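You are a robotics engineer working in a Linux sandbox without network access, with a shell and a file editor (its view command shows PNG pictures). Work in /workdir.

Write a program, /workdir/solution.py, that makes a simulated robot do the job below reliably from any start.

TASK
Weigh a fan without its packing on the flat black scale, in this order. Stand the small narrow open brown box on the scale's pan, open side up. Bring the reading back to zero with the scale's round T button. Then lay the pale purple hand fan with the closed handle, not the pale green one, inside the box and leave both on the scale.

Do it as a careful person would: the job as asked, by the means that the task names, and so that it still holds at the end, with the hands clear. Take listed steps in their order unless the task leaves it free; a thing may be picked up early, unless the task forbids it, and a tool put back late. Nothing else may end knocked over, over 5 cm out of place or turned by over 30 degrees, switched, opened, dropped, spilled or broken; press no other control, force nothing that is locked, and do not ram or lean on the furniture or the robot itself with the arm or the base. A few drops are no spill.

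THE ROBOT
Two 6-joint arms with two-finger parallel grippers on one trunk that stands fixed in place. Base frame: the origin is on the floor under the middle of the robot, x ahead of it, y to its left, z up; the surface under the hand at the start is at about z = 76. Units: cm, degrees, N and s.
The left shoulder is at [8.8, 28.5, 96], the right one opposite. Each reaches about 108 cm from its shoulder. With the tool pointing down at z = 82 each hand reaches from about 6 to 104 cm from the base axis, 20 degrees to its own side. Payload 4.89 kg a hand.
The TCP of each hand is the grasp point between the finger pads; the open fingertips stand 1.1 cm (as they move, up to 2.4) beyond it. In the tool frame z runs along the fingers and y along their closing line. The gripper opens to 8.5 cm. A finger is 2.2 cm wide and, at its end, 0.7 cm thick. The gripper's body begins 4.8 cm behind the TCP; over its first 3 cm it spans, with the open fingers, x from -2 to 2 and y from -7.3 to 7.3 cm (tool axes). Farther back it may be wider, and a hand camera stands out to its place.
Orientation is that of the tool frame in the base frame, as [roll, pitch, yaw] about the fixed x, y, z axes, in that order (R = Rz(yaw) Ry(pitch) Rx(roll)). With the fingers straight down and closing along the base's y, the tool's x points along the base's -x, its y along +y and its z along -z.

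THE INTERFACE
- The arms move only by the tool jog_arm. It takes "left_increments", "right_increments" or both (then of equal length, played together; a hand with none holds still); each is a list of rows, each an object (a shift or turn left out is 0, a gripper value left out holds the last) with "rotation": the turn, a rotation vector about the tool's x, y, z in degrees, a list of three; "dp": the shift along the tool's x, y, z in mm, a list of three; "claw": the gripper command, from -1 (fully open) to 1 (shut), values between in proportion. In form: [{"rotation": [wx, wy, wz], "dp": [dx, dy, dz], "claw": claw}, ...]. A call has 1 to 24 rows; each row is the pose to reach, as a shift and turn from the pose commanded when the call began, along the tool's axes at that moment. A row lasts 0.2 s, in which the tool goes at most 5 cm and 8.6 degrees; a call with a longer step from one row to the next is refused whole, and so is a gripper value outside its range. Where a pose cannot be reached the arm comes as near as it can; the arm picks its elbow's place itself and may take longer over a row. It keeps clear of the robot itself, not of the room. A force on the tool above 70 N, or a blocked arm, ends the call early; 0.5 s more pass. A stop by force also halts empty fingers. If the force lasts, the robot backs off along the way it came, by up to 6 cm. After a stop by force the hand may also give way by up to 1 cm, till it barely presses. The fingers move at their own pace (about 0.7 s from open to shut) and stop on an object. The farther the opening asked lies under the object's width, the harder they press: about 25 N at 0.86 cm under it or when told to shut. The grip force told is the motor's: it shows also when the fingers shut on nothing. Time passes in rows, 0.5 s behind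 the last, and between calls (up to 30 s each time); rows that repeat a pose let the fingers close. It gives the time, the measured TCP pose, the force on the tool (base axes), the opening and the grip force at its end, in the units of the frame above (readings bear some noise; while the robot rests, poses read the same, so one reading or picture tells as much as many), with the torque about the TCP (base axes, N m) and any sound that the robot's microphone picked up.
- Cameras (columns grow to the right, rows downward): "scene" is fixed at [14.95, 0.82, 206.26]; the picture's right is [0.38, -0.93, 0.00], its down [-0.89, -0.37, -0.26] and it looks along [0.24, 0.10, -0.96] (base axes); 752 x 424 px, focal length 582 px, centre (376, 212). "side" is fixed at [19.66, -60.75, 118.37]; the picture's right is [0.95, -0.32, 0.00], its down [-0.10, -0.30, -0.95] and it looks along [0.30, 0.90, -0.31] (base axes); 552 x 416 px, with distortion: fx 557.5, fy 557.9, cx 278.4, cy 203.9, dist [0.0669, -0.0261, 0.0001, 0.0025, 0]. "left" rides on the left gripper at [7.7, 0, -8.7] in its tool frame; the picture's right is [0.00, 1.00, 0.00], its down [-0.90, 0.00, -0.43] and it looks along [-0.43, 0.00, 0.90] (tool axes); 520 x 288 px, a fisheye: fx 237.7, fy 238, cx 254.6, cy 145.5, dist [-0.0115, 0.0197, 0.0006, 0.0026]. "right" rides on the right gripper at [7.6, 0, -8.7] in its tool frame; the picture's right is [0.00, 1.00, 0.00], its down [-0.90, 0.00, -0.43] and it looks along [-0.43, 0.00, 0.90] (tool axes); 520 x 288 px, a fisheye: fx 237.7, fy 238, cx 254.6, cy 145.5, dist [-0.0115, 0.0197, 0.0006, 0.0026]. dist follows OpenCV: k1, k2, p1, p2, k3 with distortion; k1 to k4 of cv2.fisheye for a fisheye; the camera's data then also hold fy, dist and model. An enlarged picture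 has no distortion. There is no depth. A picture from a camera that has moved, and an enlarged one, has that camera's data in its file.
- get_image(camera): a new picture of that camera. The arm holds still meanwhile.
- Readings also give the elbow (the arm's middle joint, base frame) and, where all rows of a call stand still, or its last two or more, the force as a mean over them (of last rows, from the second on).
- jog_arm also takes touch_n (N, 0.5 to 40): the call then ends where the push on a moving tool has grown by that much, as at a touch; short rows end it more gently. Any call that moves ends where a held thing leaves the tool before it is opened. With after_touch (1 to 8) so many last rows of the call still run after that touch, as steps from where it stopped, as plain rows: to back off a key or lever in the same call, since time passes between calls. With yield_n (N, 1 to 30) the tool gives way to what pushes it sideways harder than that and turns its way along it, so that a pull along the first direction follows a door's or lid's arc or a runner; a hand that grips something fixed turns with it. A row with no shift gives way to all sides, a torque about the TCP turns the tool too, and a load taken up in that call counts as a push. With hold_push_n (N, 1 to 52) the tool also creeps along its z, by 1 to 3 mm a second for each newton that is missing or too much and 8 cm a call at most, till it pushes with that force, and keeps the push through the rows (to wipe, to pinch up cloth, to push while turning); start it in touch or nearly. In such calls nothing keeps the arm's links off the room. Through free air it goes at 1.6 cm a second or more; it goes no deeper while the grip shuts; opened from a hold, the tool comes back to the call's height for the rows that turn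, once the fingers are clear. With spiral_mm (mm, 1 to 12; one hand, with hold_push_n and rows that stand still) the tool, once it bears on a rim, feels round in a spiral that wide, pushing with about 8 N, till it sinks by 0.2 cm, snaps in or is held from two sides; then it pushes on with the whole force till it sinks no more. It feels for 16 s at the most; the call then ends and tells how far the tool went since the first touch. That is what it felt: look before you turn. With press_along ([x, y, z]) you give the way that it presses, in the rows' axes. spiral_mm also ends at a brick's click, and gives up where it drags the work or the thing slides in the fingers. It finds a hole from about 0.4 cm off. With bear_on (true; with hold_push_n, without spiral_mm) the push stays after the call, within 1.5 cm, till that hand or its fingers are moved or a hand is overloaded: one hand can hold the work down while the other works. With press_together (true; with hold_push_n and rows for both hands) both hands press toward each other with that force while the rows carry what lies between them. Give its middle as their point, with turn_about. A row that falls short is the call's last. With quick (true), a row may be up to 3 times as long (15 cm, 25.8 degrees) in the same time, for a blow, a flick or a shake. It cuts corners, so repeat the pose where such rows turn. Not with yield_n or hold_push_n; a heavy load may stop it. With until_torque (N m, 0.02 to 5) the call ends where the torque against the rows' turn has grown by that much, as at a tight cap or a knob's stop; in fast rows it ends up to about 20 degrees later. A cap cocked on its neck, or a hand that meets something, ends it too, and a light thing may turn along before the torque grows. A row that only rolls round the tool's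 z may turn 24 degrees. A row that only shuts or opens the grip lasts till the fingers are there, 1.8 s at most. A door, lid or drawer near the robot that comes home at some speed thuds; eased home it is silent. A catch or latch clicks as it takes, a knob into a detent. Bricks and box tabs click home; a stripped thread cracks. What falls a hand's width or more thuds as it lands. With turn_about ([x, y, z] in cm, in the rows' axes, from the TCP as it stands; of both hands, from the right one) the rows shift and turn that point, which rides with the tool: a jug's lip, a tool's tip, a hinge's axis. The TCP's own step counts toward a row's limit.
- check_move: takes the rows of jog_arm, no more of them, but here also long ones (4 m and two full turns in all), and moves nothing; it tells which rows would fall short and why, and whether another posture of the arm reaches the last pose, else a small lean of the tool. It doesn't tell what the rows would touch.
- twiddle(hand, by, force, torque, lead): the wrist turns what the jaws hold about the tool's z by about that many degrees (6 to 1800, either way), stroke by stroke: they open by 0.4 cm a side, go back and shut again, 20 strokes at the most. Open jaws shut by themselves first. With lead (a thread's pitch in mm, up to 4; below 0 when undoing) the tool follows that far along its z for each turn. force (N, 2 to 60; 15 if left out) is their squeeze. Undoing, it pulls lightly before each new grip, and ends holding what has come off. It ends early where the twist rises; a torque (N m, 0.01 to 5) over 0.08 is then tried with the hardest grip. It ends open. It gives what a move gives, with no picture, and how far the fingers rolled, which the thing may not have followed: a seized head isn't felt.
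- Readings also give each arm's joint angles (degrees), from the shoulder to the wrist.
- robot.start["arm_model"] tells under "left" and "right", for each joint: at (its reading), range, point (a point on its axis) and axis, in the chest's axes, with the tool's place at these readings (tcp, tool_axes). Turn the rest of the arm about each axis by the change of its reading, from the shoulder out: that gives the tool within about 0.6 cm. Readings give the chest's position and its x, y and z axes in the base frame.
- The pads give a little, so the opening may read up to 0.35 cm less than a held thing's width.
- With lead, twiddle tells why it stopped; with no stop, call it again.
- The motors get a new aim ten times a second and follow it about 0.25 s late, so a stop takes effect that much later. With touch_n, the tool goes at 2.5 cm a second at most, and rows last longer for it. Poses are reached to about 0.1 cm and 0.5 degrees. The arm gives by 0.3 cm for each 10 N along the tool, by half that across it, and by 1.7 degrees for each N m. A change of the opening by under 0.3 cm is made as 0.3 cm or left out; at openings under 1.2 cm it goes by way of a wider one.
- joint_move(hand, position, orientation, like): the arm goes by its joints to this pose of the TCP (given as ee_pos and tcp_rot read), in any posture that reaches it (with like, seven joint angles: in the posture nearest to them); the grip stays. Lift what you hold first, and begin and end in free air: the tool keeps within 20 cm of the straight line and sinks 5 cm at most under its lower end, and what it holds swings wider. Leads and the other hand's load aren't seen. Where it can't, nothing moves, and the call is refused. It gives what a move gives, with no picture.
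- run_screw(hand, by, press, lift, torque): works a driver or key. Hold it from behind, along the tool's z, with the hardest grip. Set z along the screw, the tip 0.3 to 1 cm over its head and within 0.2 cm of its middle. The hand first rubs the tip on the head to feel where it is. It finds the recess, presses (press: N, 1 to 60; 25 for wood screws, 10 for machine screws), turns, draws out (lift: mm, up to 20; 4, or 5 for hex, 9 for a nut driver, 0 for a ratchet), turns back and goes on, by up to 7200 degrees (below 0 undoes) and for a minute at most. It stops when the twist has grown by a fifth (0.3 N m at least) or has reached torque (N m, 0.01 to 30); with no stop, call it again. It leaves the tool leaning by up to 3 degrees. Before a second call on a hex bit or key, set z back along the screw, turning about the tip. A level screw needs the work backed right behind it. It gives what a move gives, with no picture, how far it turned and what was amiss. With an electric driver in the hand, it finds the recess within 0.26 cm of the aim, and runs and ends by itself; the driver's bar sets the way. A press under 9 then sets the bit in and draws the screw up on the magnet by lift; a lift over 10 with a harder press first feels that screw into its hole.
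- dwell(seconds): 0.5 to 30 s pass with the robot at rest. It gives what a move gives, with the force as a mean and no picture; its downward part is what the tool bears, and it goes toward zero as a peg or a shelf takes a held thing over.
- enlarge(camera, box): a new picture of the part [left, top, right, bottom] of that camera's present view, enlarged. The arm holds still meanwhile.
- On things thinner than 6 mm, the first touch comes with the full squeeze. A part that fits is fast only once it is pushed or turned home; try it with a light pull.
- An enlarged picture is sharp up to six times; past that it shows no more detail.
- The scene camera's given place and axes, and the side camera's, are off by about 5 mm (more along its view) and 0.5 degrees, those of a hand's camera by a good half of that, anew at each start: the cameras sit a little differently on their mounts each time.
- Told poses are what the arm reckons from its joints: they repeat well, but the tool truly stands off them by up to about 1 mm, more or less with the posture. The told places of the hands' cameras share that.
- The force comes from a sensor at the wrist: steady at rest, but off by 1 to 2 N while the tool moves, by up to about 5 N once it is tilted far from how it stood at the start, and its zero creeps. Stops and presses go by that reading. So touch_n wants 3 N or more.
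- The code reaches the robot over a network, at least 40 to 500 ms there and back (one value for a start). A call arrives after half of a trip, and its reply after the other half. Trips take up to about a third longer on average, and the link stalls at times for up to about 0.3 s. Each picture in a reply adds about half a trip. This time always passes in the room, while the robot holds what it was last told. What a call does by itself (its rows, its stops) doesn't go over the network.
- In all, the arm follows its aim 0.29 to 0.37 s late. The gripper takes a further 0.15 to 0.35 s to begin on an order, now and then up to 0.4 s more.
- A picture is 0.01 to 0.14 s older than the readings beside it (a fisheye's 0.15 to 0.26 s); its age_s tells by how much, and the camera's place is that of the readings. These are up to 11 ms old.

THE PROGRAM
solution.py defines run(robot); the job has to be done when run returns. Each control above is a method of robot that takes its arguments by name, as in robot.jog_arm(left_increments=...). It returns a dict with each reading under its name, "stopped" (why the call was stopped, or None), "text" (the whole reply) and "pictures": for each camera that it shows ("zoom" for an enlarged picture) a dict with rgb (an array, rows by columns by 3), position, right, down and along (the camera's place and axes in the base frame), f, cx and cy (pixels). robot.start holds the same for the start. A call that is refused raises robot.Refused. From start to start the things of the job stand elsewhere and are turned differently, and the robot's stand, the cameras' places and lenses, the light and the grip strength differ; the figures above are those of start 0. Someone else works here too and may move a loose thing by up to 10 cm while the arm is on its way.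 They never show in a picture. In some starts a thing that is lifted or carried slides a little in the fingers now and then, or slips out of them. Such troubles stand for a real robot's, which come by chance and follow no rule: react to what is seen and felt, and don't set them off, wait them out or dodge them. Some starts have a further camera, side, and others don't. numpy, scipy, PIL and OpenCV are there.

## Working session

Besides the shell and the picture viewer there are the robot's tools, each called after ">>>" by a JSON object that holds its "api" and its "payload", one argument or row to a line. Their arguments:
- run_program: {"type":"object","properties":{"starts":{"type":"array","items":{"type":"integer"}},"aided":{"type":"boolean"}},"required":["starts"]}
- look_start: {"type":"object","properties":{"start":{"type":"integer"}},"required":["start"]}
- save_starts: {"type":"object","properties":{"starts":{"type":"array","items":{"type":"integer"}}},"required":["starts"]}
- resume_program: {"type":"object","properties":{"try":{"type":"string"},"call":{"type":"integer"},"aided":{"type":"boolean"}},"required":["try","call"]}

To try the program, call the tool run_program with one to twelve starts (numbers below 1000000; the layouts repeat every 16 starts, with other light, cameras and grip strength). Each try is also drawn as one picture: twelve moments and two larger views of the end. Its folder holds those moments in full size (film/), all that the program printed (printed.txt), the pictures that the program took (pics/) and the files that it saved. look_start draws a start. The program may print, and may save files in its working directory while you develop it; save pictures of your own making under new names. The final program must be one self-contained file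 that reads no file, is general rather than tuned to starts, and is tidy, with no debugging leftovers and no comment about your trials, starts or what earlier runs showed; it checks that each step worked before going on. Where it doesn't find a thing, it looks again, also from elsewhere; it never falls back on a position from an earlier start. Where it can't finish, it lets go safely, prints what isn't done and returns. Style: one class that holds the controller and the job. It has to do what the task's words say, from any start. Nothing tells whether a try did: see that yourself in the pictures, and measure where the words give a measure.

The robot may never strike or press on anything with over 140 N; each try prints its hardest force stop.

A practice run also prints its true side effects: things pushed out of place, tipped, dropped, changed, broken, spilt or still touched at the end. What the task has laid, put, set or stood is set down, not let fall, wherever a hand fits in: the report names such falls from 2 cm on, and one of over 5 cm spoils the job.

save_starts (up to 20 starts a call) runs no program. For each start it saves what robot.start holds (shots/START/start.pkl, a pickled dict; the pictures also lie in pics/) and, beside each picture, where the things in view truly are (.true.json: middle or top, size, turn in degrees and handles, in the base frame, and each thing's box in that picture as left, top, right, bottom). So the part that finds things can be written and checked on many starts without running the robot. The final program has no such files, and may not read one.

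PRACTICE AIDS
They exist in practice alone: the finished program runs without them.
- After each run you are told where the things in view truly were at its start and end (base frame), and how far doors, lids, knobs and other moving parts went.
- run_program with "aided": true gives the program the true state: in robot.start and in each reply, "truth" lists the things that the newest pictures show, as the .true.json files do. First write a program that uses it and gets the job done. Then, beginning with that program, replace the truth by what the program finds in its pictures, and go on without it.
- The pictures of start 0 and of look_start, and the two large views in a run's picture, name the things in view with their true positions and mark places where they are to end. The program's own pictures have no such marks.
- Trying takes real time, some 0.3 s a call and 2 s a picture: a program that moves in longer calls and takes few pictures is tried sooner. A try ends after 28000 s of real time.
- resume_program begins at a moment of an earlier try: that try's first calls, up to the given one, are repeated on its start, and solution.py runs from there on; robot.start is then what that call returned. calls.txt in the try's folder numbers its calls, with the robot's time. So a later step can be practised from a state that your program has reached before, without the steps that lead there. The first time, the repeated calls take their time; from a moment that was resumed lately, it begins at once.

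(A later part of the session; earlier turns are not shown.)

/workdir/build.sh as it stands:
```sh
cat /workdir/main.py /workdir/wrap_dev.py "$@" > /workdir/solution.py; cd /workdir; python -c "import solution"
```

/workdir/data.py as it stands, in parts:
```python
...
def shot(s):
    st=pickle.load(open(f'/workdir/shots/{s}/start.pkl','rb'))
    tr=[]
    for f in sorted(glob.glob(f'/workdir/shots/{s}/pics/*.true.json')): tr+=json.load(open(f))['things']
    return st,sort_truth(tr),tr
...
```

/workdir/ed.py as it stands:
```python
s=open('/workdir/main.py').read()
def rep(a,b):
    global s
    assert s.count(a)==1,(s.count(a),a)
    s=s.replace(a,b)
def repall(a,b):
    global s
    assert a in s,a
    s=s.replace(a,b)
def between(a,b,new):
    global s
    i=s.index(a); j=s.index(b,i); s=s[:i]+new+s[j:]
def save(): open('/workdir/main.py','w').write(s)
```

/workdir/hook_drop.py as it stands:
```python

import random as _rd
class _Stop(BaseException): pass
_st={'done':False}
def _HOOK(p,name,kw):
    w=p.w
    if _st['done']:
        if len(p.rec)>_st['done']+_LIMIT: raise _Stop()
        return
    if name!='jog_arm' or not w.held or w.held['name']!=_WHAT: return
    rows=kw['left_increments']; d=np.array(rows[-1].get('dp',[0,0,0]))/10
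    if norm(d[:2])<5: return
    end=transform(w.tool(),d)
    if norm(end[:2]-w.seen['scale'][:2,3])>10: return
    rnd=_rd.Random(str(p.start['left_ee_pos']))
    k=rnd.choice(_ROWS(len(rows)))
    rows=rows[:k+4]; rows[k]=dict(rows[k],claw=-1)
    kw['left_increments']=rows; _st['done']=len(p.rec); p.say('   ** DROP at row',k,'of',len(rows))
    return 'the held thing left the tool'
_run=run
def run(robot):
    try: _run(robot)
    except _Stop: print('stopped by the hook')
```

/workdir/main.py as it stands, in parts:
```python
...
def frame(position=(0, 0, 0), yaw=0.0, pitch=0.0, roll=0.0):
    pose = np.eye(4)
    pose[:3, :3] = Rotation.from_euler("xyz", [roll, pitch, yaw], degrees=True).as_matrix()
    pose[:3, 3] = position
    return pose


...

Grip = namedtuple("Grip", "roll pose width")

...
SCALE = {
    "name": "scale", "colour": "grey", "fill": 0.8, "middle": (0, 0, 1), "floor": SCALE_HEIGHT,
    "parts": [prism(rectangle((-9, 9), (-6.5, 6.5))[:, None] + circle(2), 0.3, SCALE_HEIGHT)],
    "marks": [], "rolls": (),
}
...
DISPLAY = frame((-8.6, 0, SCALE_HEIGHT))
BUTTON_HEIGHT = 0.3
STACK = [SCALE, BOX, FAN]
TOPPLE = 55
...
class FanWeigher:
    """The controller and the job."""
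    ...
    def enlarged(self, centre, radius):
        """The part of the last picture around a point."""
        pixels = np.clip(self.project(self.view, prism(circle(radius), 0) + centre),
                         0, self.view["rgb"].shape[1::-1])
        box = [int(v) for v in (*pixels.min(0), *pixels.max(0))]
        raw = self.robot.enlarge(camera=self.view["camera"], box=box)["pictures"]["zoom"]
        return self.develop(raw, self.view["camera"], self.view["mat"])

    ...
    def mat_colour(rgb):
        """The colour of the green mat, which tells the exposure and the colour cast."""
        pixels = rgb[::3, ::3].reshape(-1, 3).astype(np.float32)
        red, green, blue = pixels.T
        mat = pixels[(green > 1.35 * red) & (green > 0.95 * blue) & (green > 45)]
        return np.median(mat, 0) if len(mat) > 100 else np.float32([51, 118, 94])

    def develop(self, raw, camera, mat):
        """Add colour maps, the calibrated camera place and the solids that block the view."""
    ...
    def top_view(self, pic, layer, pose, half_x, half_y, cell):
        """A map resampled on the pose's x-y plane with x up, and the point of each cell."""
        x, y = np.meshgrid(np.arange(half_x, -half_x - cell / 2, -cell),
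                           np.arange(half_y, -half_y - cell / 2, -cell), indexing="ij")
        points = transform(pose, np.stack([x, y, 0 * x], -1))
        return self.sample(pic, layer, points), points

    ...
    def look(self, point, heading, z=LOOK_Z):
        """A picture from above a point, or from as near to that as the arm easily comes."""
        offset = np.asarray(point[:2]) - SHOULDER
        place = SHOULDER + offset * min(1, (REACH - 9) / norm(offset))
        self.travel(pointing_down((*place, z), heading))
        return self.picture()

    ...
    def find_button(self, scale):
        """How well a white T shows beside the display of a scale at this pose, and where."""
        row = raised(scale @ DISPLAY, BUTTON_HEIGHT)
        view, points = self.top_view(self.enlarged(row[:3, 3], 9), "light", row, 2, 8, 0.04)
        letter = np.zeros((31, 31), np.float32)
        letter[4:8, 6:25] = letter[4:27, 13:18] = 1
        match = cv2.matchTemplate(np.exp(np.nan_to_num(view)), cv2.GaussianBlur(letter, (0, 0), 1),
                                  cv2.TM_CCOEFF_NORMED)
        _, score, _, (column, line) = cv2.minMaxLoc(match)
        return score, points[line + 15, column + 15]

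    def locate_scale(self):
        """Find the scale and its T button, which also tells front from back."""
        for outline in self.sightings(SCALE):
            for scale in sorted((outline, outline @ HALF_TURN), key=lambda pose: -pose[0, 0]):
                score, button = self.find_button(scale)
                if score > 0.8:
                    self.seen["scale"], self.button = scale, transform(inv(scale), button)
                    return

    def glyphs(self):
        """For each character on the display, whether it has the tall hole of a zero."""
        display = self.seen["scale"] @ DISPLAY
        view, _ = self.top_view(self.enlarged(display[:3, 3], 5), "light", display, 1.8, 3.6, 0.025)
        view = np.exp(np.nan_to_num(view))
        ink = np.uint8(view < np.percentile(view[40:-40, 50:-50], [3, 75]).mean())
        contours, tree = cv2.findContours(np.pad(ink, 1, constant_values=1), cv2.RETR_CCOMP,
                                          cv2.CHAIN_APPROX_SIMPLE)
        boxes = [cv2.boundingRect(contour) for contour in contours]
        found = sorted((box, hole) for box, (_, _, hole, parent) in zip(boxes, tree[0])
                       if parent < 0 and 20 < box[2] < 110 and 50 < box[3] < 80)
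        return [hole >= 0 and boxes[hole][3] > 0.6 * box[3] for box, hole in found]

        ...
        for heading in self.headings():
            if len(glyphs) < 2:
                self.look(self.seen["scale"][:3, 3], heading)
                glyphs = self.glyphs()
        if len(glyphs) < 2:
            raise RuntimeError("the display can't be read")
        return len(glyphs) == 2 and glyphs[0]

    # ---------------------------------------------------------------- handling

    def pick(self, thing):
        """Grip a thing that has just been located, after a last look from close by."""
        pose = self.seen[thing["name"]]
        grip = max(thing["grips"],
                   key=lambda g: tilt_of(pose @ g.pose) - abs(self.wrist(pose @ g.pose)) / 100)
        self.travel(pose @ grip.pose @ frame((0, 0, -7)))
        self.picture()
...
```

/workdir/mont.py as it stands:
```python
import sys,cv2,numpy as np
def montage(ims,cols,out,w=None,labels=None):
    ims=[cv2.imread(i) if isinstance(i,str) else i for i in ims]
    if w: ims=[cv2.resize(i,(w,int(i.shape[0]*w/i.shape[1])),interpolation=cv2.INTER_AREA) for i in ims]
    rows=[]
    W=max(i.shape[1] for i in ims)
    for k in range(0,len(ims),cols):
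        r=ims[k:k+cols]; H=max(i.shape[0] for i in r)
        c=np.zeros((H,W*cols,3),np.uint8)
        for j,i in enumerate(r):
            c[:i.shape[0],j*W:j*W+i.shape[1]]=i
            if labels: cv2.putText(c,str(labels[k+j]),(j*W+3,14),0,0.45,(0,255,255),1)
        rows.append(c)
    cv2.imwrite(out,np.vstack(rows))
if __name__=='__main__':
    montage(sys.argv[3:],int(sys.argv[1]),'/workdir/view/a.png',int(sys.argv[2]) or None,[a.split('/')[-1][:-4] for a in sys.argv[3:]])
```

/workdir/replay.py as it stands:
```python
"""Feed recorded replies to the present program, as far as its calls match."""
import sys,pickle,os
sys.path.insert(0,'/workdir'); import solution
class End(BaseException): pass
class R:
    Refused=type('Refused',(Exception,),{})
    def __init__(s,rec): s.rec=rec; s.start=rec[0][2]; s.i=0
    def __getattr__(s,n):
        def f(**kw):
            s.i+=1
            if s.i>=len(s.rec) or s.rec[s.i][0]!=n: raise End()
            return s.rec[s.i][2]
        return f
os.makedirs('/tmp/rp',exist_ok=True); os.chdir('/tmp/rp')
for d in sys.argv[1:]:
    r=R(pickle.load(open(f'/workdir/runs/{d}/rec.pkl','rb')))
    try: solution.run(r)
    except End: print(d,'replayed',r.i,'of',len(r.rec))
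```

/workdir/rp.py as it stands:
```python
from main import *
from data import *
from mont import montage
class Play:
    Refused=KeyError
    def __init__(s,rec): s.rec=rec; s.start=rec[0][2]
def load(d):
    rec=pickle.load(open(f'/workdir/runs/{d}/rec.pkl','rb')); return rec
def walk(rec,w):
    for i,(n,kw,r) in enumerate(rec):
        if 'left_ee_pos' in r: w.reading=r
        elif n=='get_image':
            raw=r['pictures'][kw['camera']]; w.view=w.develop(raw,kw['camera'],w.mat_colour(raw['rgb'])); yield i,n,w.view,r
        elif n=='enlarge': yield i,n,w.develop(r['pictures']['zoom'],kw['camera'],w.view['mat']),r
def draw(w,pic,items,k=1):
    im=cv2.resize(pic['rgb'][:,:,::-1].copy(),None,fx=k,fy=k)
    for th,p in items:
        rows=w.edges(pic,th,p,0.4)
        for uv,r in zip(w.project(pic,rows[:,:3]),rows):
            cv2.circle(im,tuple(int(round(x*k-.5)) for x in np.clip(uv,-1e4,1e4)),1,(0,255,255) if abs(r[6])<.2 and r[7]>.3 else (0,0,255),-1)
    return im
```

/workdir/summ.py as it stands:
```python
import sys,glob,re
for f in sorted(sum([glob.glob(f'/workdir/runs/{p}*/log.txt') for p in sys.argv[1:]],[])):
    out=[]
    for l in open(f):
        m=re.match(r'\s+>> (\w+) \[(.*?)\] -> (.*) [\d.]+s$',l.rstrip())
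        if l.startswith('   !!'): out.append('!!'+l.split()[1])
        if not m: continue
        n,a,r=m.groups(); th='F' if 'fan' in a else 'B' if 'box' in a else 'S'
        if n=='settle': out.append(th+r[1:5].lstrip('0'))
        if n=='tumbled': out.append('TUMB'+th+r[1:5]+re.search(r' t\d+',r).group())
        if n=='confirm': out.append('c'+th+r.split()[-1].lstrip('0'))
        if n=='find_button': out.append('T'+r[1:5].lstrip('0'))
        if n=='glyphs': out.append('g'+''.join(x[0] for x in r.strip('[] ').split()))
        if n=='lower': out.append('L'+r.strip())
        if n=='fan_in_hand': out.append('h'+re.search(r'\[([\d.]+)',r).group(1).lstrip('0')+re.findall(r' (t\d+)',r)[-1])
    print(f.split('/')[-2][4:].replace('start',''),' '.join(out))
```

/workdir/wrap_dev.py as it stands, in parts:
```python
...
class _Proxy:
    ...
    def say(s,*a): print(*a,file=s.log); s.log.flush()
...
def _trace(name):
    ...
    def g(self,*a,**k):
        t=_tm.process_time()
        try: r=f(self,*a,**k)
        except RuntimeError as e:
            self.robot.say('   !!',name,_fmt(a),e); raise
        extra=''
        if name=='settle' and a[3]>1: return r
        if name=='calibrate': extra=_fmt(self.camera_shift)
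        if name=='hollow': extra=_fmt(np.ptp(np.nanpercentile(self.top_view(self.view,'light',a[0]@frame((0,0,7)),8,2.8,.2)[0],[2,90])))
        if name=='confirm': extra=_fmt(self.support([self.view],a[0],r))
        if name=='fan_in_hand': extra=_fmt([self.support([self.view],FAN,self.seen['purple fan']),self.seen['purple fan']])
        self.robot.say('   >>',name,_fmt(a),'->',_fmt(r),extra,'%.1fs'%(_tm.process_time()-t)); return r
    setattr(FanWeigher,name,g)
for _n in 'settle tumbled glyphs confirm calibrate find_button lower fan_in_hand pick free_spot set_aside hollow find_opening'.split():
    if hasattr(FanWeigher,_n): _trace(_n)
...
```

View /workdir/view/a.png

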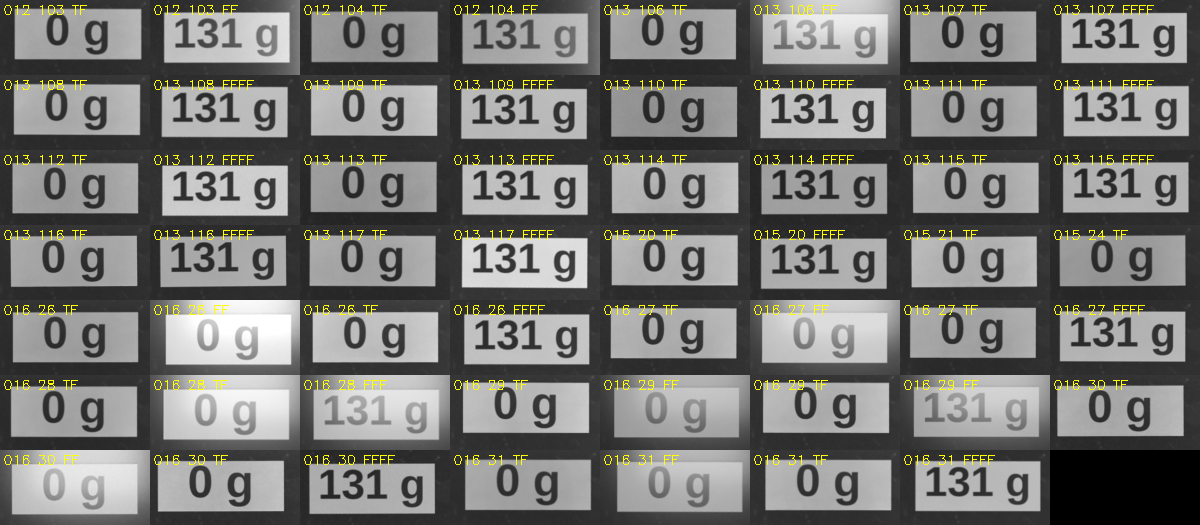

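```bash
cd /workdir && cat > t11.py <<'E'
from rp import *
data=pickle.load(open('disp.pkl','rb'))
def old(view):
    view = np.exp(np.nan_to_num(view))
    ink = np.uint8(view < np.percentile(view[40:-40, 50:-50], [3, 75]).mean())
    contours, tree = cv2.findContours(np.pad(ink, 1, constant_values=1), cv2.RETR_CCOMP, cv2.CHAIN_APPROX_SIMPLE)
    boxes = [cv2.boundingRect(contour) for contour in contours]
    return sorted((box, boxes[hole][2:] if hole>=0 else None) for box, (_, _, hole, parent) in zip(boxes, tree[0]) if parent < 0 and 20 < box[2] < 110 and 50 < box[3] < 80)
for a,b,v in data[30:50:2]: print(a,b,old(v))
for ax,th,W in [((14,24),11,100),((14,24),12,115),((15,24),11,115)]:
  out=[]
  for a,b,v in data:
    zero=np.ones((71,W),np.float32); cv2.ellipse(zero,(W-40,35),ax,0,0,360,0,th)
    m=cv2.matchTemplate(np.exp(np.nan_to_num(v)),cv2.GaussianBlur(zero,(0,0),1.5),cv2.TM_CCOEFF_NORMED)
    out.append(m.max())
  print(ax,th,W,np.round(sorted(out),2))
E
python t11.py
```

```text
015 21 TF [((84, 33, 41, 62), (19, 45)), ((157, 46, 43, 66), (21, 33))]
016 26 TF [((86, 33, 42, 62), (19, 45)), ((159, 47, 44, 65), (21, 33))]
016 26 TF [((86, 33, 42, 62), (20, 45)), ((159, 47, 44, 65), (21, 33))]
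016 27 TF [((83, 25, 41, 62), (19, 45)), ((156, 39, 44, 66), (22, 32))]
016 27 TF [((81, 25, 42, 61), (19, 45)), ((155, 39, 44, 65), (21, 32))]
016 28 TF [((83, 32, 42, 62), (20, 45)), ((157, 46, 44, 65), (22, 33))]
016 28 FFF [((48, 41, 39, 57), None), ((91, 42, 40, 56), None), ((205, 55, 40, 59), (22, 31))]
016 29 FF [((89, 36, 41, 60), None), ((162, 55, 43, 58), None)]
016 29 FF [((49, 36, 38, 56), None), ((205, 58, 40, 51), (4, 4))]
016 30 FF [((85, 38, 41, 61), (21, 46)), ((158, 52, 44, 65), (4, 4))]
(14, 24) 11 100 [0.66 0.67 0.69 0.7  0.71 0.72 0.72 0.73 0.73 0.73 0.73 0.73 0.73 0.73
 0.73 0.73 0.73 0.74 0.74 0.74 0.74 0.74 0.75 0.78 0.78 0.81 0.82 0.88
 0.89 0.89 0.89 0.89 0.89 0.89 0.89 0.89 0.89 0.89 0.9  0.9  0.9  0.9
 0.9  0.9  0.9  0.9  0.9  0.9  0.9  0.9  0.9  0.9  0.9  0.9  0.9 ]
(14, 24) 12 115 [0.47 0.47 0.56 0.56 0.56 0.56 0.56 0.57 0.57 0.57 0.57 0.57 0.57 0.57
 0.57 0.57 0.57 0.57 0.57 0.57 0.58 0.69 0.71 0.74 0.76 0.79 0.81 0.89
 0.89 0.89 0.89 0.89 0.89 0.89 0.89 0.9  0.9  0.9  0.9  0.9  0.9  0.9
 0.9  0.9  0.9  0.9  0.9  0.9  0.9  0.9  0.9  0.9  0.9  0.91 0.91]
(15, 24) 11 115 [0.47 0.47 0.56 0.56 0.57 0.57 0.57 0.57 0.57 0.57 0.57 0.57 0.57 0.57
 0.57 0.57 0.57 0.58 0.58 0.58 0.58 0.71 0.73 0.76 0.78 0.81 0.83 0.92
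 0.92 0.92 0.92 0.92 0.92 0.92 0.92 0.92 0.92 0.93 0.93 0.93 0.93 0.93
 0.93 0.93 0.93 0.93 0.93 0.93 0.93 0.93 0.93 0.93 0.93 0.93 0.93]
```

```bash
cd /workdir && cat > t11.py <<'E'
from rp import *
data=pickle.load(open('disp.pkl','rb'))
out=[];con=[]
for a,b,v in data:
    view=np.exp(np.nan_to_num(v))
    ink=cv2.morphologyEx(view,cv2.MORPH_BLACKHAT,np.ones((1,31),np.uint8)) if 0 else cv2.morphologyEx(view,cv2.MORPH_BLACKHAT,np.ones((21,21),np.uint8))
    zero=cv2.ellipse(np.zeros((71,125),np.float32),(80,35),(15,25),0,0,360,1,10)
    m=cv2.matchTemplate(ink,cv2.GaussianBlur(zero,(0,0),1.5),cv2.TM_CCOEFF_NORMED)
    out.append(m.max()); con.append(np.percentile(ink,98))
print(np.round(sorted(out),2)); print(np.round(sorted(con)))
E
python t11.py; ls src old pics | head -60
```

```text
[0.54 0.54 0.59 0.59 0.59 0.59 0.59 0.59 0.59 0.59 0.59 0.59 0.59 0.59
 0.59 0.59 0.59 0.59 0.61 0.61 0.62 0.93 0.93 0.93 0.93 0.93 0.94 0.94
 0.94 0.94 0.94 0.94 0.94 0.94 0.94 0.94 0.94 0.94 0.94 0.94 0.94 0.94
 0.94 0.94 0.94 0.95 0.95 0.95 0.95 0.95 0.95 0.95 0.95 0.95 0.95]
[ 57.  62.  63.  67.  69.  73.  78.  80.  84. 105. 106. 107. 107. 113.
 114. 114. 115. 116. 116. 116. 118. 119. 119. 121. 122. 123. 124. 125.
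 125. 126. 126. 128. 128. 130. 130. 130. 131. 131. 133. 134. 135. 136.
 137. 137. 139. 140. 143. 143. 144. 145. 149. 150. 151. 157. 167.]
old:
main_v2.py
main_v3.py
main_v4.py
src1

pics:

src:
0_head.py
2_vision.py
```

```bash
cd /workdir && cat > t12.py <<'E'
from rp import *
res=[]
for d in sorted(os.listdir('runs')):
    if d[:3] not in('011','013','014') or d[-2:] in('20','22'): continue
    lines=open(f'runs/{d}/log.txt').read().split('\n')
    idx=[int(lines[k-1].split()[0]) for k,l in enumerate(lines) if '>> find_button' in l][1:]
    s=int(d.split('start')[1]); c=shot(s%16)[1]['scale']['centre']
    rec=load(d); w=FanWeigher(Play(rec))
    sh=[l for l in lines if '>> calibrate' in l]
    w.camera_shift=np.array([float(x) for x in sh[0].split('None [')[1].split(']')[0].split()])
    for i in idx:
        w.reading=[r for n,kw,r in rec[:i] if 'left_ee_pos' in r][-1]
        raw=[r for n,kw,r in rec[:i] if n=='get_image'][-1]['pictures']['left']
        pic=w.develop(rec[i][2]['pictures']['zoom'],'left',w.mat_colour(raw['rgb']))
        v,_=w.top_view(pic,'light',frame((c[0],c[1],76))@DISPLAY,1.8,3.6,0.025)
        view=np.exp(np.nan_to_num(v))
        ink=cv2.morphologyEx(view,cv2.MORPH_BLACKHAT,np.ones((21,21),np.uint8))
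        zero=cv2.ellipse(np.zeros((71,125),np.float32),(80,35),(15,25),0,0,360,1,10)
        m=cv2.matchTemplate(ink,cv2.GaussianBlur(zero,(0,0),1),cv2.TM_CCOEFF_NORMED)
        res.append((m.max(),np.percentile(ink,98),view))
res.sort(key=lambda r:r[0])
print(np.round([r[0] for r in res],2))
res=[r for r in res if r[1]<50 or .63<r[0]<.9]
montage([cv2.cvtColor(np.uint8(np.clip(r[2],0,255)),cv2.COLOR_GRAY2BGR) for r in res],8,'view/a.png',130,['%.2f %.0f'%r[:2] for r in res])
E
python t12.py
```

```text
[0.49 0.49 0.49 0.54 0.55 0.55 0.55 0.55 0.56 0.56 0.56 0.56 0.56 0.56
 0.56 0.56 0.56 0.57 0.57 0.57 0.57 0.59 0.59 0.59 0.59 0.59 0.6  0.6
 0.6  0.6  0.6  0.6  0.61 0.91 0.92 0.93 0.93 0.93 0.93 0.93 0.93 0.93
 0.94 0.94 0.94 0.94 0.94 0.94 0.94 0.94 0.94 0.94 0.94 0.95 0.95 0.95
 0.95 0.95 0.95 0.95 0.95 0.95 0.96 0.96 0.96]
```

View /workdir/view/a.png

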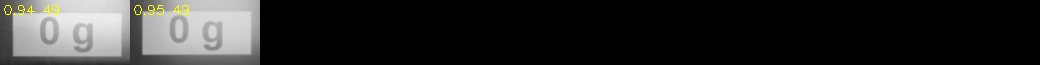

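```bash
cd /workdir && python - <<'E'
from ed import *
rep('''Grip = namedtuple(''','''def best_match(view, pattern):
    """How well a pattern is found in a view, up to 1, and the index of its middle there."""
    scores = cv2.matchTemplate(view, cv2.GaussianBlur(pattern, (0, 0), 1), cv2.TM_CCOEFF_NORMED)
    corner = np.unravel_index(np.argmax(scores), scores.shape)
    return scores[corner], tuple(corner + np.array(pattern.shape) // 2)


Grip = namedtuple(''')
rep('''STACK = [SCALE''','''LETTER_T = np.zeros((31, 31), np.float32)
LETTER_T[4:8, 6:25] = LETTER_T[4:27, 13:18] = 1
LONE_ZERO = cv2.ellipse(np.zeros((71, 125), np.float32), (80, 35), (15, 25), 0, 0, 360, 1, 10)
STACK = [SCALE''')
between('''        letter = np.zeros((31, 31)''','''    def locate_scale''','''        score, index = best_match(np.exp(np.nan_to_num(view)), LETTER_T)
        return score, points[index]

''')
between('''    def glyphs(self)''','''    # ---------------------------------------------------------------- handling''','''    def display_ink(self):
        """A map of the dark strokes on the display."""
        display = self.seen["scale"] @ DISPLAY
        pic = self.enlarged(display[:3, 3], 5)
        view, _ = self.top_view(pic, "light", display, 1.8, 3.6, 0.025)
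        return cv2.morphologyEx(np.exp(np.nan_to_num(view)), cv2.MORPH_BLACKHAT, np.ones((21, 21)))

    def reads_zero(self):
        """Whether the display shows a lone zero. Glare calls for another view."""
        ink, headings = self.display_ink(), self.headings()
        while np.percentile(ink, 98) < 35:
            if not headings:
                raise RuntimeError("the display can't be read")
            self.look(self.seen["scale"][:3, 3], headings.pop())
            ink = self.display_ink()
        return best_match(ink, LONE_ZERO)[0] > 0.85

''')
save()
s=open('wrap_dev.py').read()
s=s.replace("tumbled glyphs confirm","tumbled display_ink confirm")
s=s.replace("        self.robot.say('   >>',name,","        if name=='display_ink':\n            self.robot.say('   >> ink [] -> %.2f/%.0f 0.0s'%(best_match(r,LONE_ZERO)[0],np.percentile(r,98))); return r\n        self.robot.say('   >>',name,")
open('wrap_dev.py','w').write(s)
s=open('summ.py').read()
s=s.replace("        if n=='lower'","        if n=='ink': out.append('z'+r.strip().lstrip('0'))\n        if n=='set_aside': out.append('ASIDE')\n        if n=='hollow': out.append('o'+r.split()[-1].lstrip('0'))\n        if n=='lower'")
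s=s.replace("        if not m: continue","        if 'DROP' in l: out=['DROP'+l.split()[4]]; first=True\n        if 'get_image' in l and globals().get('first'): out.append(' '.join(re.findall(r\"'(?:n box|d fan)', (.*?)\\)\",l)[:2]).replace(', ',',')); first=False\n        if not m: continue")
open('summ.py','w').write(s)
E
sh build.sh; python replay.py 016_start28 2>&1 | tail -3; grep ">> ink\|find_button" /tmp/rp/log.txt
cat > cfg.py <<'E'
_WHAT='purple fan'; _LIMIT=130; _ROWS=lambda n:[2,3,4,5,7,8,9,10]
E
sh build.sh hook_drop.py cfg.py
```

```text
Trouble: the purple fan slipped out of the fingers.
Done.
t 264.7 158 calls
   >> find_button [<69.25 -5.16 75.65 y0.0 t0>] -> [0.97 [ 60.65 -10.65  77.75]]  0.0s
   >> ink [] -> 0.94/119 0.0s
   >> ink [] -> 0.94/73 0.0s
   >> ink [] -> 0.61/69 0.0s
```

>>> {"api": "run_program", "payload": {
  "starts": [32,33,34,35,36,37,38],
  "aided": true
}}

```text
start 32: the program ran to its end; ended at 271 s after 153 calls; force stops 0; side effects: none; picture: runs/017_start32/film.png
truly, at the start (base frame, cm): fan box middle [40.5, 31.7, 79.5], turned 80.0 degrees; bench scale pan top [60.8, 0.0, 77.8], turned -90.0 degrees; bench scale tare button middle [50.4, -5.5, 77.9], slid to -0.0 (shut 0.0, open 0.2); finished fan middle [61.0, 17.6, 79.2], turned -176.0 degrees; fan box top [40.5, 31.7, 76.1], turned 80.0 degrees; green fan power button middle [55.1, 34.0, 79.4], slid to -0.0 (shut 0.0, open 0.1); handle cover middle [56.1, 34.0, 79.0], turned 180.0 degrees; finished fan middle [59.0, 34.0, 79.2], turned 180.0 degrees; bench scale middle [59.0, 0.0, 76.9], turned -90.0 degrees; rubber stamp middle [66.0, -17.0, 79.9], turned -90.0 degrees; handle cover middle [58.1, 17.4, 79.0], turned -176.0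 degrees; lot card middle [53.0, -20.0, 76.1], turned -90.0 degrees; fan impeller middle [66.0, 18.0, 78.3], turned to -0.0 degrees (shut 0.0, open 360.0); zero key middle [48.8, 69.5, 78.5], slid to -0.0 (shut 0.0, open 0.2); air tester switch middle [60.6, 70.0, 81.1], turned to 0.0 degrees (shut 0.0, open 90.0); tally counter middle [50.0, 72.0, 77.1], turned -90.0 degrees
truly, at the end (base frame, cm): fan box middle [60.9, -0.3, 81.3], turned -1.0 degrees; bench scale pan top [60.8, 0.0, 77.8], turned -90.0 degrees; bench scale tare button middle [50.4, -5.5, 77.9], slid to -0.0 (shut 0.0, open 0.2); finished fan middle [60.9, -1.1, 81.4], turned -91.0 degrees; fan box top [60.9, -0.3, 77.9], turned -1.0 degrees; purple fan power button middle [60.8, -5.0, 81.6], slid to -0.0 (shut 0.0, open 0.1); handle cover middle [60.8, -3.9, 81.1], turned -91.0 degrees; bench scale middle [59.0, 0.0, 76.9], turned -90.0 degrees; rubber stamp middle [66.0, -17.0, 79.9], turned -90.0 degrees; lot card middle [53.0, -20.0, 76.1], turned -90.0 degrees; ink pad middle [64.0, -35.0, 76.8], turned -90.0 degrees; green fan power button middle [55.1, 34.0, 79.4], slid to -0.0 (shut 0.0, open 0.1); handle cover middle [56.1, 34.0, 79.0], turned 180.0 degrees; finished fan middle [59.0, 34.0, 79.2], turned 180.0 degrees; box lid middle [86.0, 22.0, 77.0], turned -90.0 degrees
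truly, parts that move: bench scale tare button slides from 0 (shut) to 2 (open) mm: -0 at the start, -0 to 1.4 on the way, -0 at the end; green fan power button slides from 0 (shut) to 1 (open) mm: -0 at the start, -0 to -0 on the way, -0 at the end; fan impeller turns from 0 (shut) to 360 (open) degrees: -0 at the start, -0 to 13 on the way, 6.7 at the end; zero key slides from 0 (shut) to 2 (open) mm: -0 at the start, -0 to -0 on the way, -0 at the end; air tester switch turns from 0 (shut) to 90 (open) degrees: 0 at the start, 0 to 0 on the way, 0 at the end; count key slides from 0 (shut) to 2 (open) mm: -0 at the start, -0 to -0 on the way, -0 at the end; purple fan power button slides from 0 (shut) to 1 (open) mm: -0 at the start, -0 to -0 on the way, -0 at the end; fan impeller turns from 0 (shut) to 360 (open) degrees: -0 at the start, -0 to -0 on the way, -0 at the end
Trouble: the purple fan slipped out of the fingers.
Done.
t 270.5 154 calls

start 33: the program ran to its end; ended at 234 s after 152 calls; force stops 0; side effects: none; picture: runs/017_start33/film.png
truly, at the start (base frame, cm): fan box middle [36.2, 34.6, 79.5], turned 25.0 degrees; bench scale pan top [65.8, -5.0, 77.8], turned -90.0 degrees; bench scale tare button middle [55.4, -10.5, 77.9], slid to -0.0 (shut 0.0, open 0.2); finished fan middle [66.0, 12.6, 79.2], turned -176.0 degrees; fan box top [36.2, 34.6, 76.1], turned 25.0 degrees; handle cover middle [61.1, 29.0, 79.0], turned -180.0 degrees; finished fan middle [64.0, 29.0, 79.2], turned 180.0 degrees; vane wheel middle [76.0, 48.0, 98.5], turned to 0.0 degrees (shut 0.0, open 360.0); handle cover middle [63.1, 12.4, 79.0], turned -176.0 degrees; bench scale middle [64.0, -5.0, 76.9], turned -90.0 degrees;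 zero key middle [53.8, 64.5, 78.5], slid to -0.0 (shut 0.0, open 0.2); lot card middle [58.0, -25.0, 76.1], turned -90.0 degrees; air tester switch middle [65.6, 65.0, 81.1], turned to 0.0 degrees (shut 0.0, open 90.0); rubber stamp middle [71.0, -22.0, 79.9], turned -90.0 degrees; tally counter middle [55.0, 67.0, 77.1], turned -90.0 degrees; count key middle [53.8, 68.6, 78.5], slid to -0.0 (shut 0.0, open 0.2)
truly, at the end (base frame, cm): fan box middle [65.7, -4.7, 81.3], turned -1.0 degrees; bench scale pan top [65.8, -5.0, 77.8], turned -90.0 degrees; bench scale tare button middle [55.4, -10.5, 77.9], slid to -0.0 (shut 0.0, open 0.2); finished fan middle [65.7, -5.5, 81.4], turned -91.0 degrees; fan box top [65.7, -4.7, 77.9], turned -1.0 degrees; handle cover middle [65.7, -8.3, 81.1], turned -91.0 degrees; fan impeller middle [65.8, -0.4, 80.5], turned to -6.4 degrees (shut 0.0, open 360.0); bench scale middle [64.0, -5.0, 76.9], turned -90.0 degrees; rubber stamp middle [71.0, -22.0, 79.9], turned -90.0 degrees; lot card middle [58.0, -25.0, 76.1], turned -90.0 degrees; green fan power button middle [60.0, 29.0, 79.4], slid to -0.0 (shut 0.0, open 0.1); handle cover middle [61.1, 29.0, 79.0], turned -180.0 degrees; finished fan middle [64.0, 29.0, 79.2], turned 180.0 degrees; ink pad middle [69.0, -40.0, 76.8], turned -90.0 degrees
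truly, parts that move: bench scale tare button slides from 0 (shut) to 2 (open) mm: -0 at the start, -0 to 1.5 on the way, -0 at the end; vane wheel turns from 0 (shut) to 360 (open) degrees: 0 at the start, 0 to 0 on the way, 0 at the end; zero key slides from 0 (shut) to 2 (open) mm: -0 at the start, -0 to -0 on the way, -0 at the end; air tester switch turns from 0 (shut) to 90 (open) degrees: 0 at the start, 0 to 0 on the way, 0 at the end; count key slides from 0 (shut) to 2 (open) mm: -0 at the start, -0 to -0 on the way, -0 at the end; green fan power button slides from 0 (shut) to 1 (open) mm: -0 at the start, -0 to -0 on the way, -0 at the end; fan impeller turns from 0 (shut) to 360 (open) degrees: -0 at the start, -6.4 to -0 on the way, -6.4 at the end; purple fan power button slides from 0 (shut) to 1 (open) mm: -0 at the start, -0 to -0 on the way, -0 at the end
Trouble: the purple fan slipped out of the fingers.
Done.
t 234.4 153 calls

start 34: the program ran to its end; ended at 185 s after 116 calls; force stops 0; side effects: none; picture: runs/017_start34/film.png
truly, at the start (base frame, cm): fan box middle [45.1, 37.4, 79.5], turned -156.0 degrees; bench scale pan top [65.8, 0.0, 77.8], turned -90.0 degrees; bench scale tare button middle [55.4, -5.5, 77.9], slid to -0.0 (shut 0.0, open 0.2); finished fan middle [66.0, 17.6, 79.2], turned -176.0 degrees; fan box top [45.1, 37.4, 76.1], turned -156.0 degrees; vane wheel middle [76.0, 53.0, 98.5], turned to 0.0 degrees (shut 0.0, open 360.0); bench scale middle [64.0, 0.0, 76.9], turned -90.0 degrees; lot card middle [58.0, -20.0, 76.1], turned -90.0 degrees; rubber stamp middle [71.0, -17.0, 79.9], turned -90.0 degrees; green fan power button middle [60.1, 34.0, 79.4], slid to -0.0 (shut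 0.0, open 0.1); handle cover middle [61.1, 34.0, 79.0], turned 180.0 degrees; air tester switch middle [65.6, 70.0, 81.1], turned to 0.0 degrees (shut 0.0, open 90.0); finished fan middle [64.0, 34.0, 79.2], turned 180.0 degrees; fan impeller middle [69.0, 34.0, 78.3], turned to 0.0 degrees (shut 0.0, open 360.0); zero key middle [53.8, 69.5, 78.5], slid to -0.0 (shut 0.0, open 0.2); handle cover middle [63.1, 17.4, 79.0], turned -176.0 degrees
truly, at the end (base frame, cm): fan box middle [66.0, -0.8, 81.3], turned 179.0 degrees; bench scale pan top [65.8, 0.0, 77.8], turned -90.0 degrees; bench scale tare button middle [55.4, -5.5, 77.9], slid to -0.0 (shut 0.0, open 0.2); finished fan middle [66.1, -1.5, 81.4], turned -91.0 degrees; fan box top [66.0, -0.8, 77.9], turned 179.0 degrees; purple fan power button middle [66.0, -5.4, 81.6], slid to -0.0 (shut 0.0, open 0.1); handle cover middle [66.0, -4.4, 81.1], turned -91.0 degrees; fan impeller middle [66.2, 3.5, 80.5], turned to -3.3 degrees (shut 0.0, open 360.0); bench scale middle [64.0, 0.0, 76.9], turned -90.0 degrees; rubber stamp middle [71.0, -17.0, 79.9], turned -90.0 degrees; lot card middle [58.0, -20.0, 76.1], turned -90.0 degrees; handle cover middle [61.1, 34.0, 79.0], turned 180.0 degrees; finished fan middle [64.0, 34.0, 79.2], turned 180.0 degrees; fan impeller middle [69.0, 34.0, 78.3], turned to 0.0 degrees (shut 0.0, open 360.0); box lid middle [91.0, 22.0, 77.0], turned -90.0 degrees
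truly, parts that move: bench scale tare button slides from 0 (shut) to 2 (open) mm: -0 at the start, -0 to 1.5 on the way, -0 at the end; vane wheel turns from 0 (shut) to 360 (open) degrees: 0 at the start, 0 to 0 on the way, 0 at the end; green fan power button slides from 0 (shut) to 1 (open) mm: -0 at the start, -0 to -0 on the way, -0 at the end; air tester switch turns from 0 (shut) to 90 (open) degrees: 0 at the start, 0 to 0 on the way, 0 at the end; fan impeller turns from 0 (shut) to 360 (open) degrees: 0 at the start, -3.3 to 0 on the way, -3.3 at the end; zero key slides from 0 (shut) to 2 (open) mm: -0 at the start, -0 to -0 on the way, -0 at the end; count key slides from 0 (shut) to 2 (open) mm: -0 at the start, -0 to -0 on the way, -0 at the end; fan impeller turns from 0 (shut) to 360 (open) degrees: -0 at the start, -0 to -0 on the way, -0 at the end
Trouble: the purple fan slipped out of the fingers.
Done.
t 185.2 117 calls

start 35: the program ran to its end; ended at 277 s after 149 calls; force stops 0; side effects: none; picture: runs/017_start35/film.png
truly, at the start (base frame, cm): fan box middle [35.1, -6.3, 79.5], turned 2.0 degrees; bench scale pan top [65.8, -5.0, 77.8], turned -90.0 degrees; bench scale tare button middle [55.4, -10.5, 77.9], slid to -0.0 (shut 0.0, open 0.2); finished fan middle [66.0, 12.6, 79.2], turned -176.0 degrees; fan box top [35.1, -6.3, 76.1], turned 2.0 degrees; rubber stamp middle [71.0, -22.0, 79.9], turned -90.0 degrees; purple fan power button middle [62.1, 12.4, 79.4], slid to -0.0 (shut 0.0, open 0.1); handle cover middle [63.1, 12.4, 79.0], turned -176.0 degrees; green fan power button middle [60.1, 29.0, 79.4], slid to -0.0 (shut 0.0, open 0.1); lot card middle [58.0, -25.0, 76.1], turned -90.0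 degrees; handle cover middle [61.1, 29.0, 79.0], turned 180.0 degrees; ink pad middle [69.0, -40.0, 76.8], turned -90.0 degrees; finished fan middle [64.0, 29.0, 79.2], turned 180.0 degrees; bench scale middle [64.0, -5.0, 76.9], turned -90.0 degrees; shipping carton middle [101.2, -23.5, 85.5], turned -90.0 degrees; vane wheel middle [76.0, 48.0, 98.5], turned to 0.0 degrees (shut 0.0, open 360.0)
truly, at the end (base frame, cm): fan box middle [65.7, -5.3, 81.3], turned 0.0 degrees; bench scale pan top [65.8, -5.0, 77.8], turned -90.0 degrees; bench scale tare button middle [55.4, -10.5, 77.9], slid to -0.0 (shut 0.0, open 0.2); finished fan middle [65.8, -6.0, 81.4], turned -90.0 degrees; fan box top [65.7, -5.3, 77.9], turned 0.0 degrees; purple fan power button middle [65.8, -10.0, 81.6], slid to -0.0 (shut 0.0, open 0.1); handle cover middle [65.8, -8.9, 81.1], turned -90.0 degrees; bench scale middle [64.0, -5.0, 76.9], turned -90.0 degrees; rubber stamp middle [71.0, -22.0, 79.9], turned -90.0 degrees; lot card middle [58.0, -25.0, 76.1], turned -90.0 degrees; handle cover middle [61.1, 29.0, 79.0], turned 180.0 degrees; finished fan middle [64.0, 29.0, 79.2], turned 180.0 degrees; ink pad middle [69.0, -40.0, 76.8], turned -90.0 degrees
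truly, parts that move: bench scale tare button slides from 0 (shut) to 2 (open) mm: -0 at the start, -0 to 1.5 on the way, -0 at the end; purple fan power button slides from 0 (shut) to 1 (open) mm: -0 at the start, -0 to -0 on the way, -0 at the end; green fan power button slides from 0 (shut) to 1 (open) mm: -0 at the start, -0 to -0 on the way, -0 at the end; vane wheel turns from 0 (shut) to 360 (open) degrees: 0 at the start, 0 to 0 on the way, 0 at the end; fan impeller turns from 0 (shut) to 360 (open) degrees: -0 at the start, -0 to 10.7 on the way, 3.3 at the end; fan impeller turns from 0 (shut) to 360 (open) degrees: -0 at the start, -0 to -0 on the way, -0 at the end; fan impeller turns from 0 (shut) to 360 (open) degrees: 0 at the start, 0 to 0 on the way, 0 at the end; fan impeller turns from 0 (shut) to 360 (open) degrees: -0 at the start, -0 to -0 on the way, -0 at the end
Trouble: the purple fan slipped out of the fingers.
Done.
t 277.1 150 calls

start 36: the program ran to its end; ended at 279 s after 150 calls; force stops 0; side effects: none; picture: runs/017_start36/film.png
truly, at the start (base frame, cm): fan box middle [36.5, 32.0, 79.5], turned -152.0 degrees; bench scale pan top [70.8, -5.0, 77.8], turned -90.0 degrees; bench scale tare button middle [60.4, -10.5, 77.9], slid to -0.0 (shut 0.0, open 0.2); finished fan middle [71.0, 12.6, 79.2], turned -176.0 degrees; fan box top [36.5, 32.0, 76.1], turned -152.0 degrees; vane wheel middle [81.0, 48.0, 98.5], turned to 0.0 degrees (shut 0.0, open 360.0); bench scale middle [69.0, -5.0, 76.9], turned -90.0 degrees; lot card middle [63.0, -25.0, 76.1], turned -90.0 degrees; air tester switch middle [70.6, 65.0, 81.1], turned to 0.0 degrees (shut 0.0, open 90.0); zero key middle [58.8, 64.5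, 78.5], slid to -0.0 (shut 0.0, open 0.2); purple fan power button middle [67.1, 12.4, 79.4], slid to -0.0 (shut 0.0, open 0.1); rubber stamp middle [76.0, -22.0, 79.9], turned -90.0 degrees; handle cover middle [68.1, 12.4, 79.0], turned -176.0 degrees; count key middle [58.8, 68.6, 78.5], slid to -0.0 (shut 0.0, open 0.2); tally counter middle [60.0, 67.0, 77.1], turned -90.0 degrees; green fan power button middle [65.1, 29.0, 79.4], slid to -0.0 (shut 0.0, open 0.1)
truly, at the end (base frame, cm): fan box middle [70.9, -4.7, 81.3], turned 176.0 degrees; bench scale pan top [70.8, -5.0, 77.8], turned -90.0 degrees; bench scale tare button middle [60.4, -10.5, 77.9], slid to -0.0 (shut 0.0, open 0.2); finished fan middle [70.9, -5.4, 81.4], turned -93.0 degrees; fan box top [70.9, -4.7, 77.9], turned 176.0 degrees; purple fan power button middle [70.7, -9.3, 81.6], slid to -0.0 (shut 0.0, open 0.1); handle cover middle [70.8, -8.3, 81.1], turned -93.0 degrees; fan impeller middle [71.1, -0.4, 80.5], turned to -5.1 degrees (shut 0.0, open 360.0); bench scale middle [69.0, -5.0, 76.9], turned -90.0 degrees; rubber stamp middle [76.0, -22.0, 79.9], turned -90.0 degrees; lot card middle [63.0, -25.0, 76.1], turned -90.0 degrees; green fan power button middle [65.1, 29.0, 79.4], slid to -0.0 (shut 0.0, open 0.1); handle cover middle [66.1, 29.0, 79.0], turned 180.0 degrees; finished fan middle [69.0, 29.0, 79.2], turned 180.0 degrees; fan impeller middle [74.0, 29.0, 78.3], turned to 0.0 degrees (shut 0.0, open 360.0); box lid middle [96.0, 17.0, 77.0], turned -90.0 degrees
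truly, parts that move: bench scale tare button slides from 0 (shut) to 2 (open) mm: -0 at the start, -0 to 1.5 on the way, -0 at the end; vane wheel turns from 0 (shut) to 360 (open) degrees: 0 at the start, 0 to 0 on the way, 0 at the end; air tester switch turns from 0 (shut) to 90 (open) degrees: 0 at the start, 0 to 0 on the way, 0 at the end; zero key slides from 0 (shut) to 2 (open) mm: -0 at the start, -0 to -0 on the way, -0 at the end; purple fan power button slides from 0 (shut) to 1 (open) mm: -0 at the start, -0 to -0 on the way, -0 at the end; count key slides from 0 (shut) to 2 (open) mm: -0 at the start, -0 to -0 on the way, -0 at the end; green fan power button slides from 0 (shut) to 1 (open) mm: -0 at the start, -0 to -0 on the way, -0 at the end; fan impeller turns from 0 (shut) to 360 (open) degrees: 0 at the start, 0 to 0.8 on the way, 0 at the end
Trouble: the purple fan slipped out of the fingers.
Done.
t 278.8 151 calls

start 37: the program ran to its end; ended at 268 s after 153 calls; force stops 0; side effects: none; picture: runs/017_start37/film.png
truly, at the start (base frame, cm): fan box middle [39.4, -0.1, 79.5], turned 134.0 degrees; bench scale pan top [65.8, -5.0, 77.8], turned -90.0 degrees; bench scale tare button middle [55.4, -10.5, 77.9], slid to -0.0 (shut 0.0, open 0.2); finished fan middle [66.0, 12.6, 79.2], turned -176.0 degrees; fan box top [39.4, -0.1, 76.1], turned 134.0 degrees; vane wheel middle [76.0, 48.0, 98.5], turned to 0.0 degrees (shut 0.0, open 360.0); fan impeller middle [69.0, 29.0, 78.3], turned to 0.0 degrees (shut 0.0, open 360.0); handle cover middle [61.1, 29.0, 79.0], turned 180.0 degrees; green fan power button middle [60.1, 29.0, 79.4], slid to -0.0 (shut 0.0, open 0.1); finished fan middle [64.0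, 29.0, 79.2], turned 180.0 degrees; lot card middle [58.0, -25.0, 76.1], turned -90.0 degrees; handle cover middle [63.1, 12.4, 79.0], turned -176.0 degrees; purple fan power button middle [62.1, 12.4, 79.4], slid to -0.0 (shut 0.0, open 0.1); rubber stamp middle [71.0, -22.0, 79.9], turned -90.0 degrees; bench scale middle [64.0, -5.0, 76.9], turned -90.0 degrees; box lid middle [91.0, 17.0, 77.0], turned -90.0 degrees
truly, at the end (base frame, cm): fan box middle [66.0, -5.0, 81.3], turned 0.0 degrees; bench scale pan top [65.8, -5.0, 77.8], turned -90.0 degrees; bench scale tare button middle [55.4, -10.5, 77.9], slid to -0.0 (shut 0.0, open 0.2); finished fan middle [66.2, -5.7, 81.4], turned -90.0 degrees; fan box top [66.0, -5.0, 77.9], turned 0.0 degrees; purple fan power button middle [66.2, -9.6, 81.6], slid to -0.0 (shut 0.0, open 0.1); handle cover middle [66.2, -8.6, 81.1], turned -90.0 degrees; fan impeller middle [66.2, -0.7, 80.5], turned to -6.7 degrees (shut 0.0, open 360.0); bench scale middle [64.0, -5.0, 76.9], turned -90.0 degrees; rubber stamp middle [71.0, -22.0, 79.9], turned -90.0 degrees; lot card middle [58.0, -25.0, 76.1], turned -90.0 degrees; green fan power button middle [60.1, 29.0, 79.4], slid to -0.0 (shut 0.0, open 0.1); handle cover middle [61.1, 29.0, 79.0], turned 180.0 degrees; finished fan middle [64.0, 29.0, 79.2], turned 180.0 degrees; ink pad middle [69.0, -40.0, 76.8], turned -90.0 degrees
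truly, parts that move: bench scale tare button slides from 0 (shut) to 2 (open) mm: -0 at the start, -0 to 1.5 on the way, -0 at the end; vane wheel turns from 0 (shut) to 360 (open) degrees: 0 at the start, 0 to 0 on the way, 0 at the end; fan impeller turns from 0 (shut) to 360 (open) degrees: 0 at the start, -6.7 to 0.6 on the way, -6.7 at the end; green fan power button slides from 0 (shut) to 1 (open) mm: -0 at the start, -0 to -0 on the way, -0 at the end; purple fan power button slides from 0 (shut) to 1 (open) mm: -0 at the start, -0 to -0 on the way, -0 at the end; air tester switch turns from 0 (shut) to 90 (open) degrees: 0 at the start, 0 to 0 on the way, 0 at the end; zero key slides from 0 (shut) to 2 (open) mm: -0 at the start, -0 to -0 on the way, -0 at the end; fan impeller turns from 0 (shut) to 360 (open) degrees: -0 at the start, -0 to -0 on the way, -0 at the end
Trouble: the purple fan slipped out of the fingers.
Done.
t 268.1 154 calls

start 38: the program ran to its end; ended at 243 s after 156 calls; force stops 0; side effects: none; picture: runs/017_start38/film.png
truly, at the start (base frame, cm): fan box middle [44.7, 17.2, 79.5], turned 65.0 degrees; bench scale pan top [70.8, -5.0, 77.8], turned -90.0 degrees; bench scale tare button middle [60.4, -10.5, 77.9], slid to -0.0 (shut 0.0, open 0.2); finished fan middle [71.0, 12.6, 79.2], turned -176.0 degrees; fan box top [44.7, 17.2, 76.1], turned 65.0 degrees; green fan power button middle [65.1, 29.0, 79.4], slid to -0.0 (shut 0.0, open 0.1); vane wheel middle [81.0, 48.0, 98.5], turned to 0.0 degrees (shut 0.0, open 360.0); handle cover middle [66.1, 29.0, 79.0], turned 180.0 degrees; finished fan middle [69.0, 29.0, 79.2], turned 180.0 degrees; lot card middle [63.0, -25.0, 76.1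], turned -90.0 degrees; rubber stamp middle [76.0, -22.0, 79.9], turned -90.0 degrees; bench scale middle [69.0, -5.0, 76.9], turned -90.0 degrees; purple fan power button middle [67.1, 12.4, 79.4], slid to -0.0 (shut 0.0, open 0.1); handle cover middle [68.1, 12.4, 79.0], turned -176.0 degrees; zero key middle [58.8, 64.5, 78.5], slid to -0.0 (shut 0.0, open 0.2); air tester switch middle [70.6, 65.0, 81.1], turned to 0.0 degrees (shut 0.0, open 90.0)
truly, at the end (base frame, cm): fan box middle [71.1, -6.3, 81.3], turned -1.0 degrees; bench scale pan top [70.8, -5.0, 77.8], turned -90.0 degrees; bench scale tare button middle [60.4, -10.5, 77.9], slid to -0.0 (shut 0.0, open 0.2); finished fan middle [71.1, -7.0, 81.4], turned -91.0 degrees; fan box top [71.1, -6.3, 77.9], turned -1.0 degrees; purple fan power button middle [71.0, -10.9, 81.6], slid to -0.0 (shut 0.0, open 0.1); handle cover middle [71.0, -9.9, 81.1], turned -91.0 degrees; fan impeller middle [71.2, -2.0, 80.5], turned to 7.7 degrees (shut 0.0, open 360.0); bench scale middle [69.0, -5.0, 76.9], turned -90.0 degrees; rubber stamp middle [76.0, -22.0, 79.9], turned -90.0 degrees; lot card middle [63.0, -25.0, 76.1], turned -90.0 degrees; green fan power button middle [65.1, 29.0, 79.4], slid to -0.0 (shut 0.0, open 0.1); handle cover middle [66.1, 29.0, 79.0], turned 180.0 degrees; finished fan middle [69.0, 29.0, 79.2], turned 180.0 degrees
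truly, parts that move: bench scale tare button slides from 0 (shut) to 2 (open) mm: -0 at the start, -0 to 1.5 on the way, -0 at the end; green fan power button slides from 0 (shut) to 1 (open) mm: -0 at the start, -0 to -0 on the way, -0 at the end; vane wheel turns from 0 (shut) to 360 (open) degrees: 0 at the start, 0 to 0 on the way, 0 at the end; purple fan power button slides from 0 (shut) to 1 (open) mm: -0 at the start, -0 to -0 on the way, -0 at the end; zero key slides from 0 (shut) to 2 (open) mm: -0 at the start, -0 to -0 on the way, -0 at the end; air tester switch turns from 0 (shut) to 90 (open) degrees: 0 at the start, 0 to 0 on the way, 0 at the end; count key slides from 0 (shut) to 2 (open) mm: -0 at the start, -0 to -0 on the way, -0 at the end; fan impeller turns from 0 (shut) to 360 (open) degrees: -0 at the start, -0 to 14 on the way, 7.7 at the end
Trouble: the purple fan slipped out of the fingers.
Trouble: the purple fan slipped out of the fingers.
Done.
t 243.0 157 calls
```

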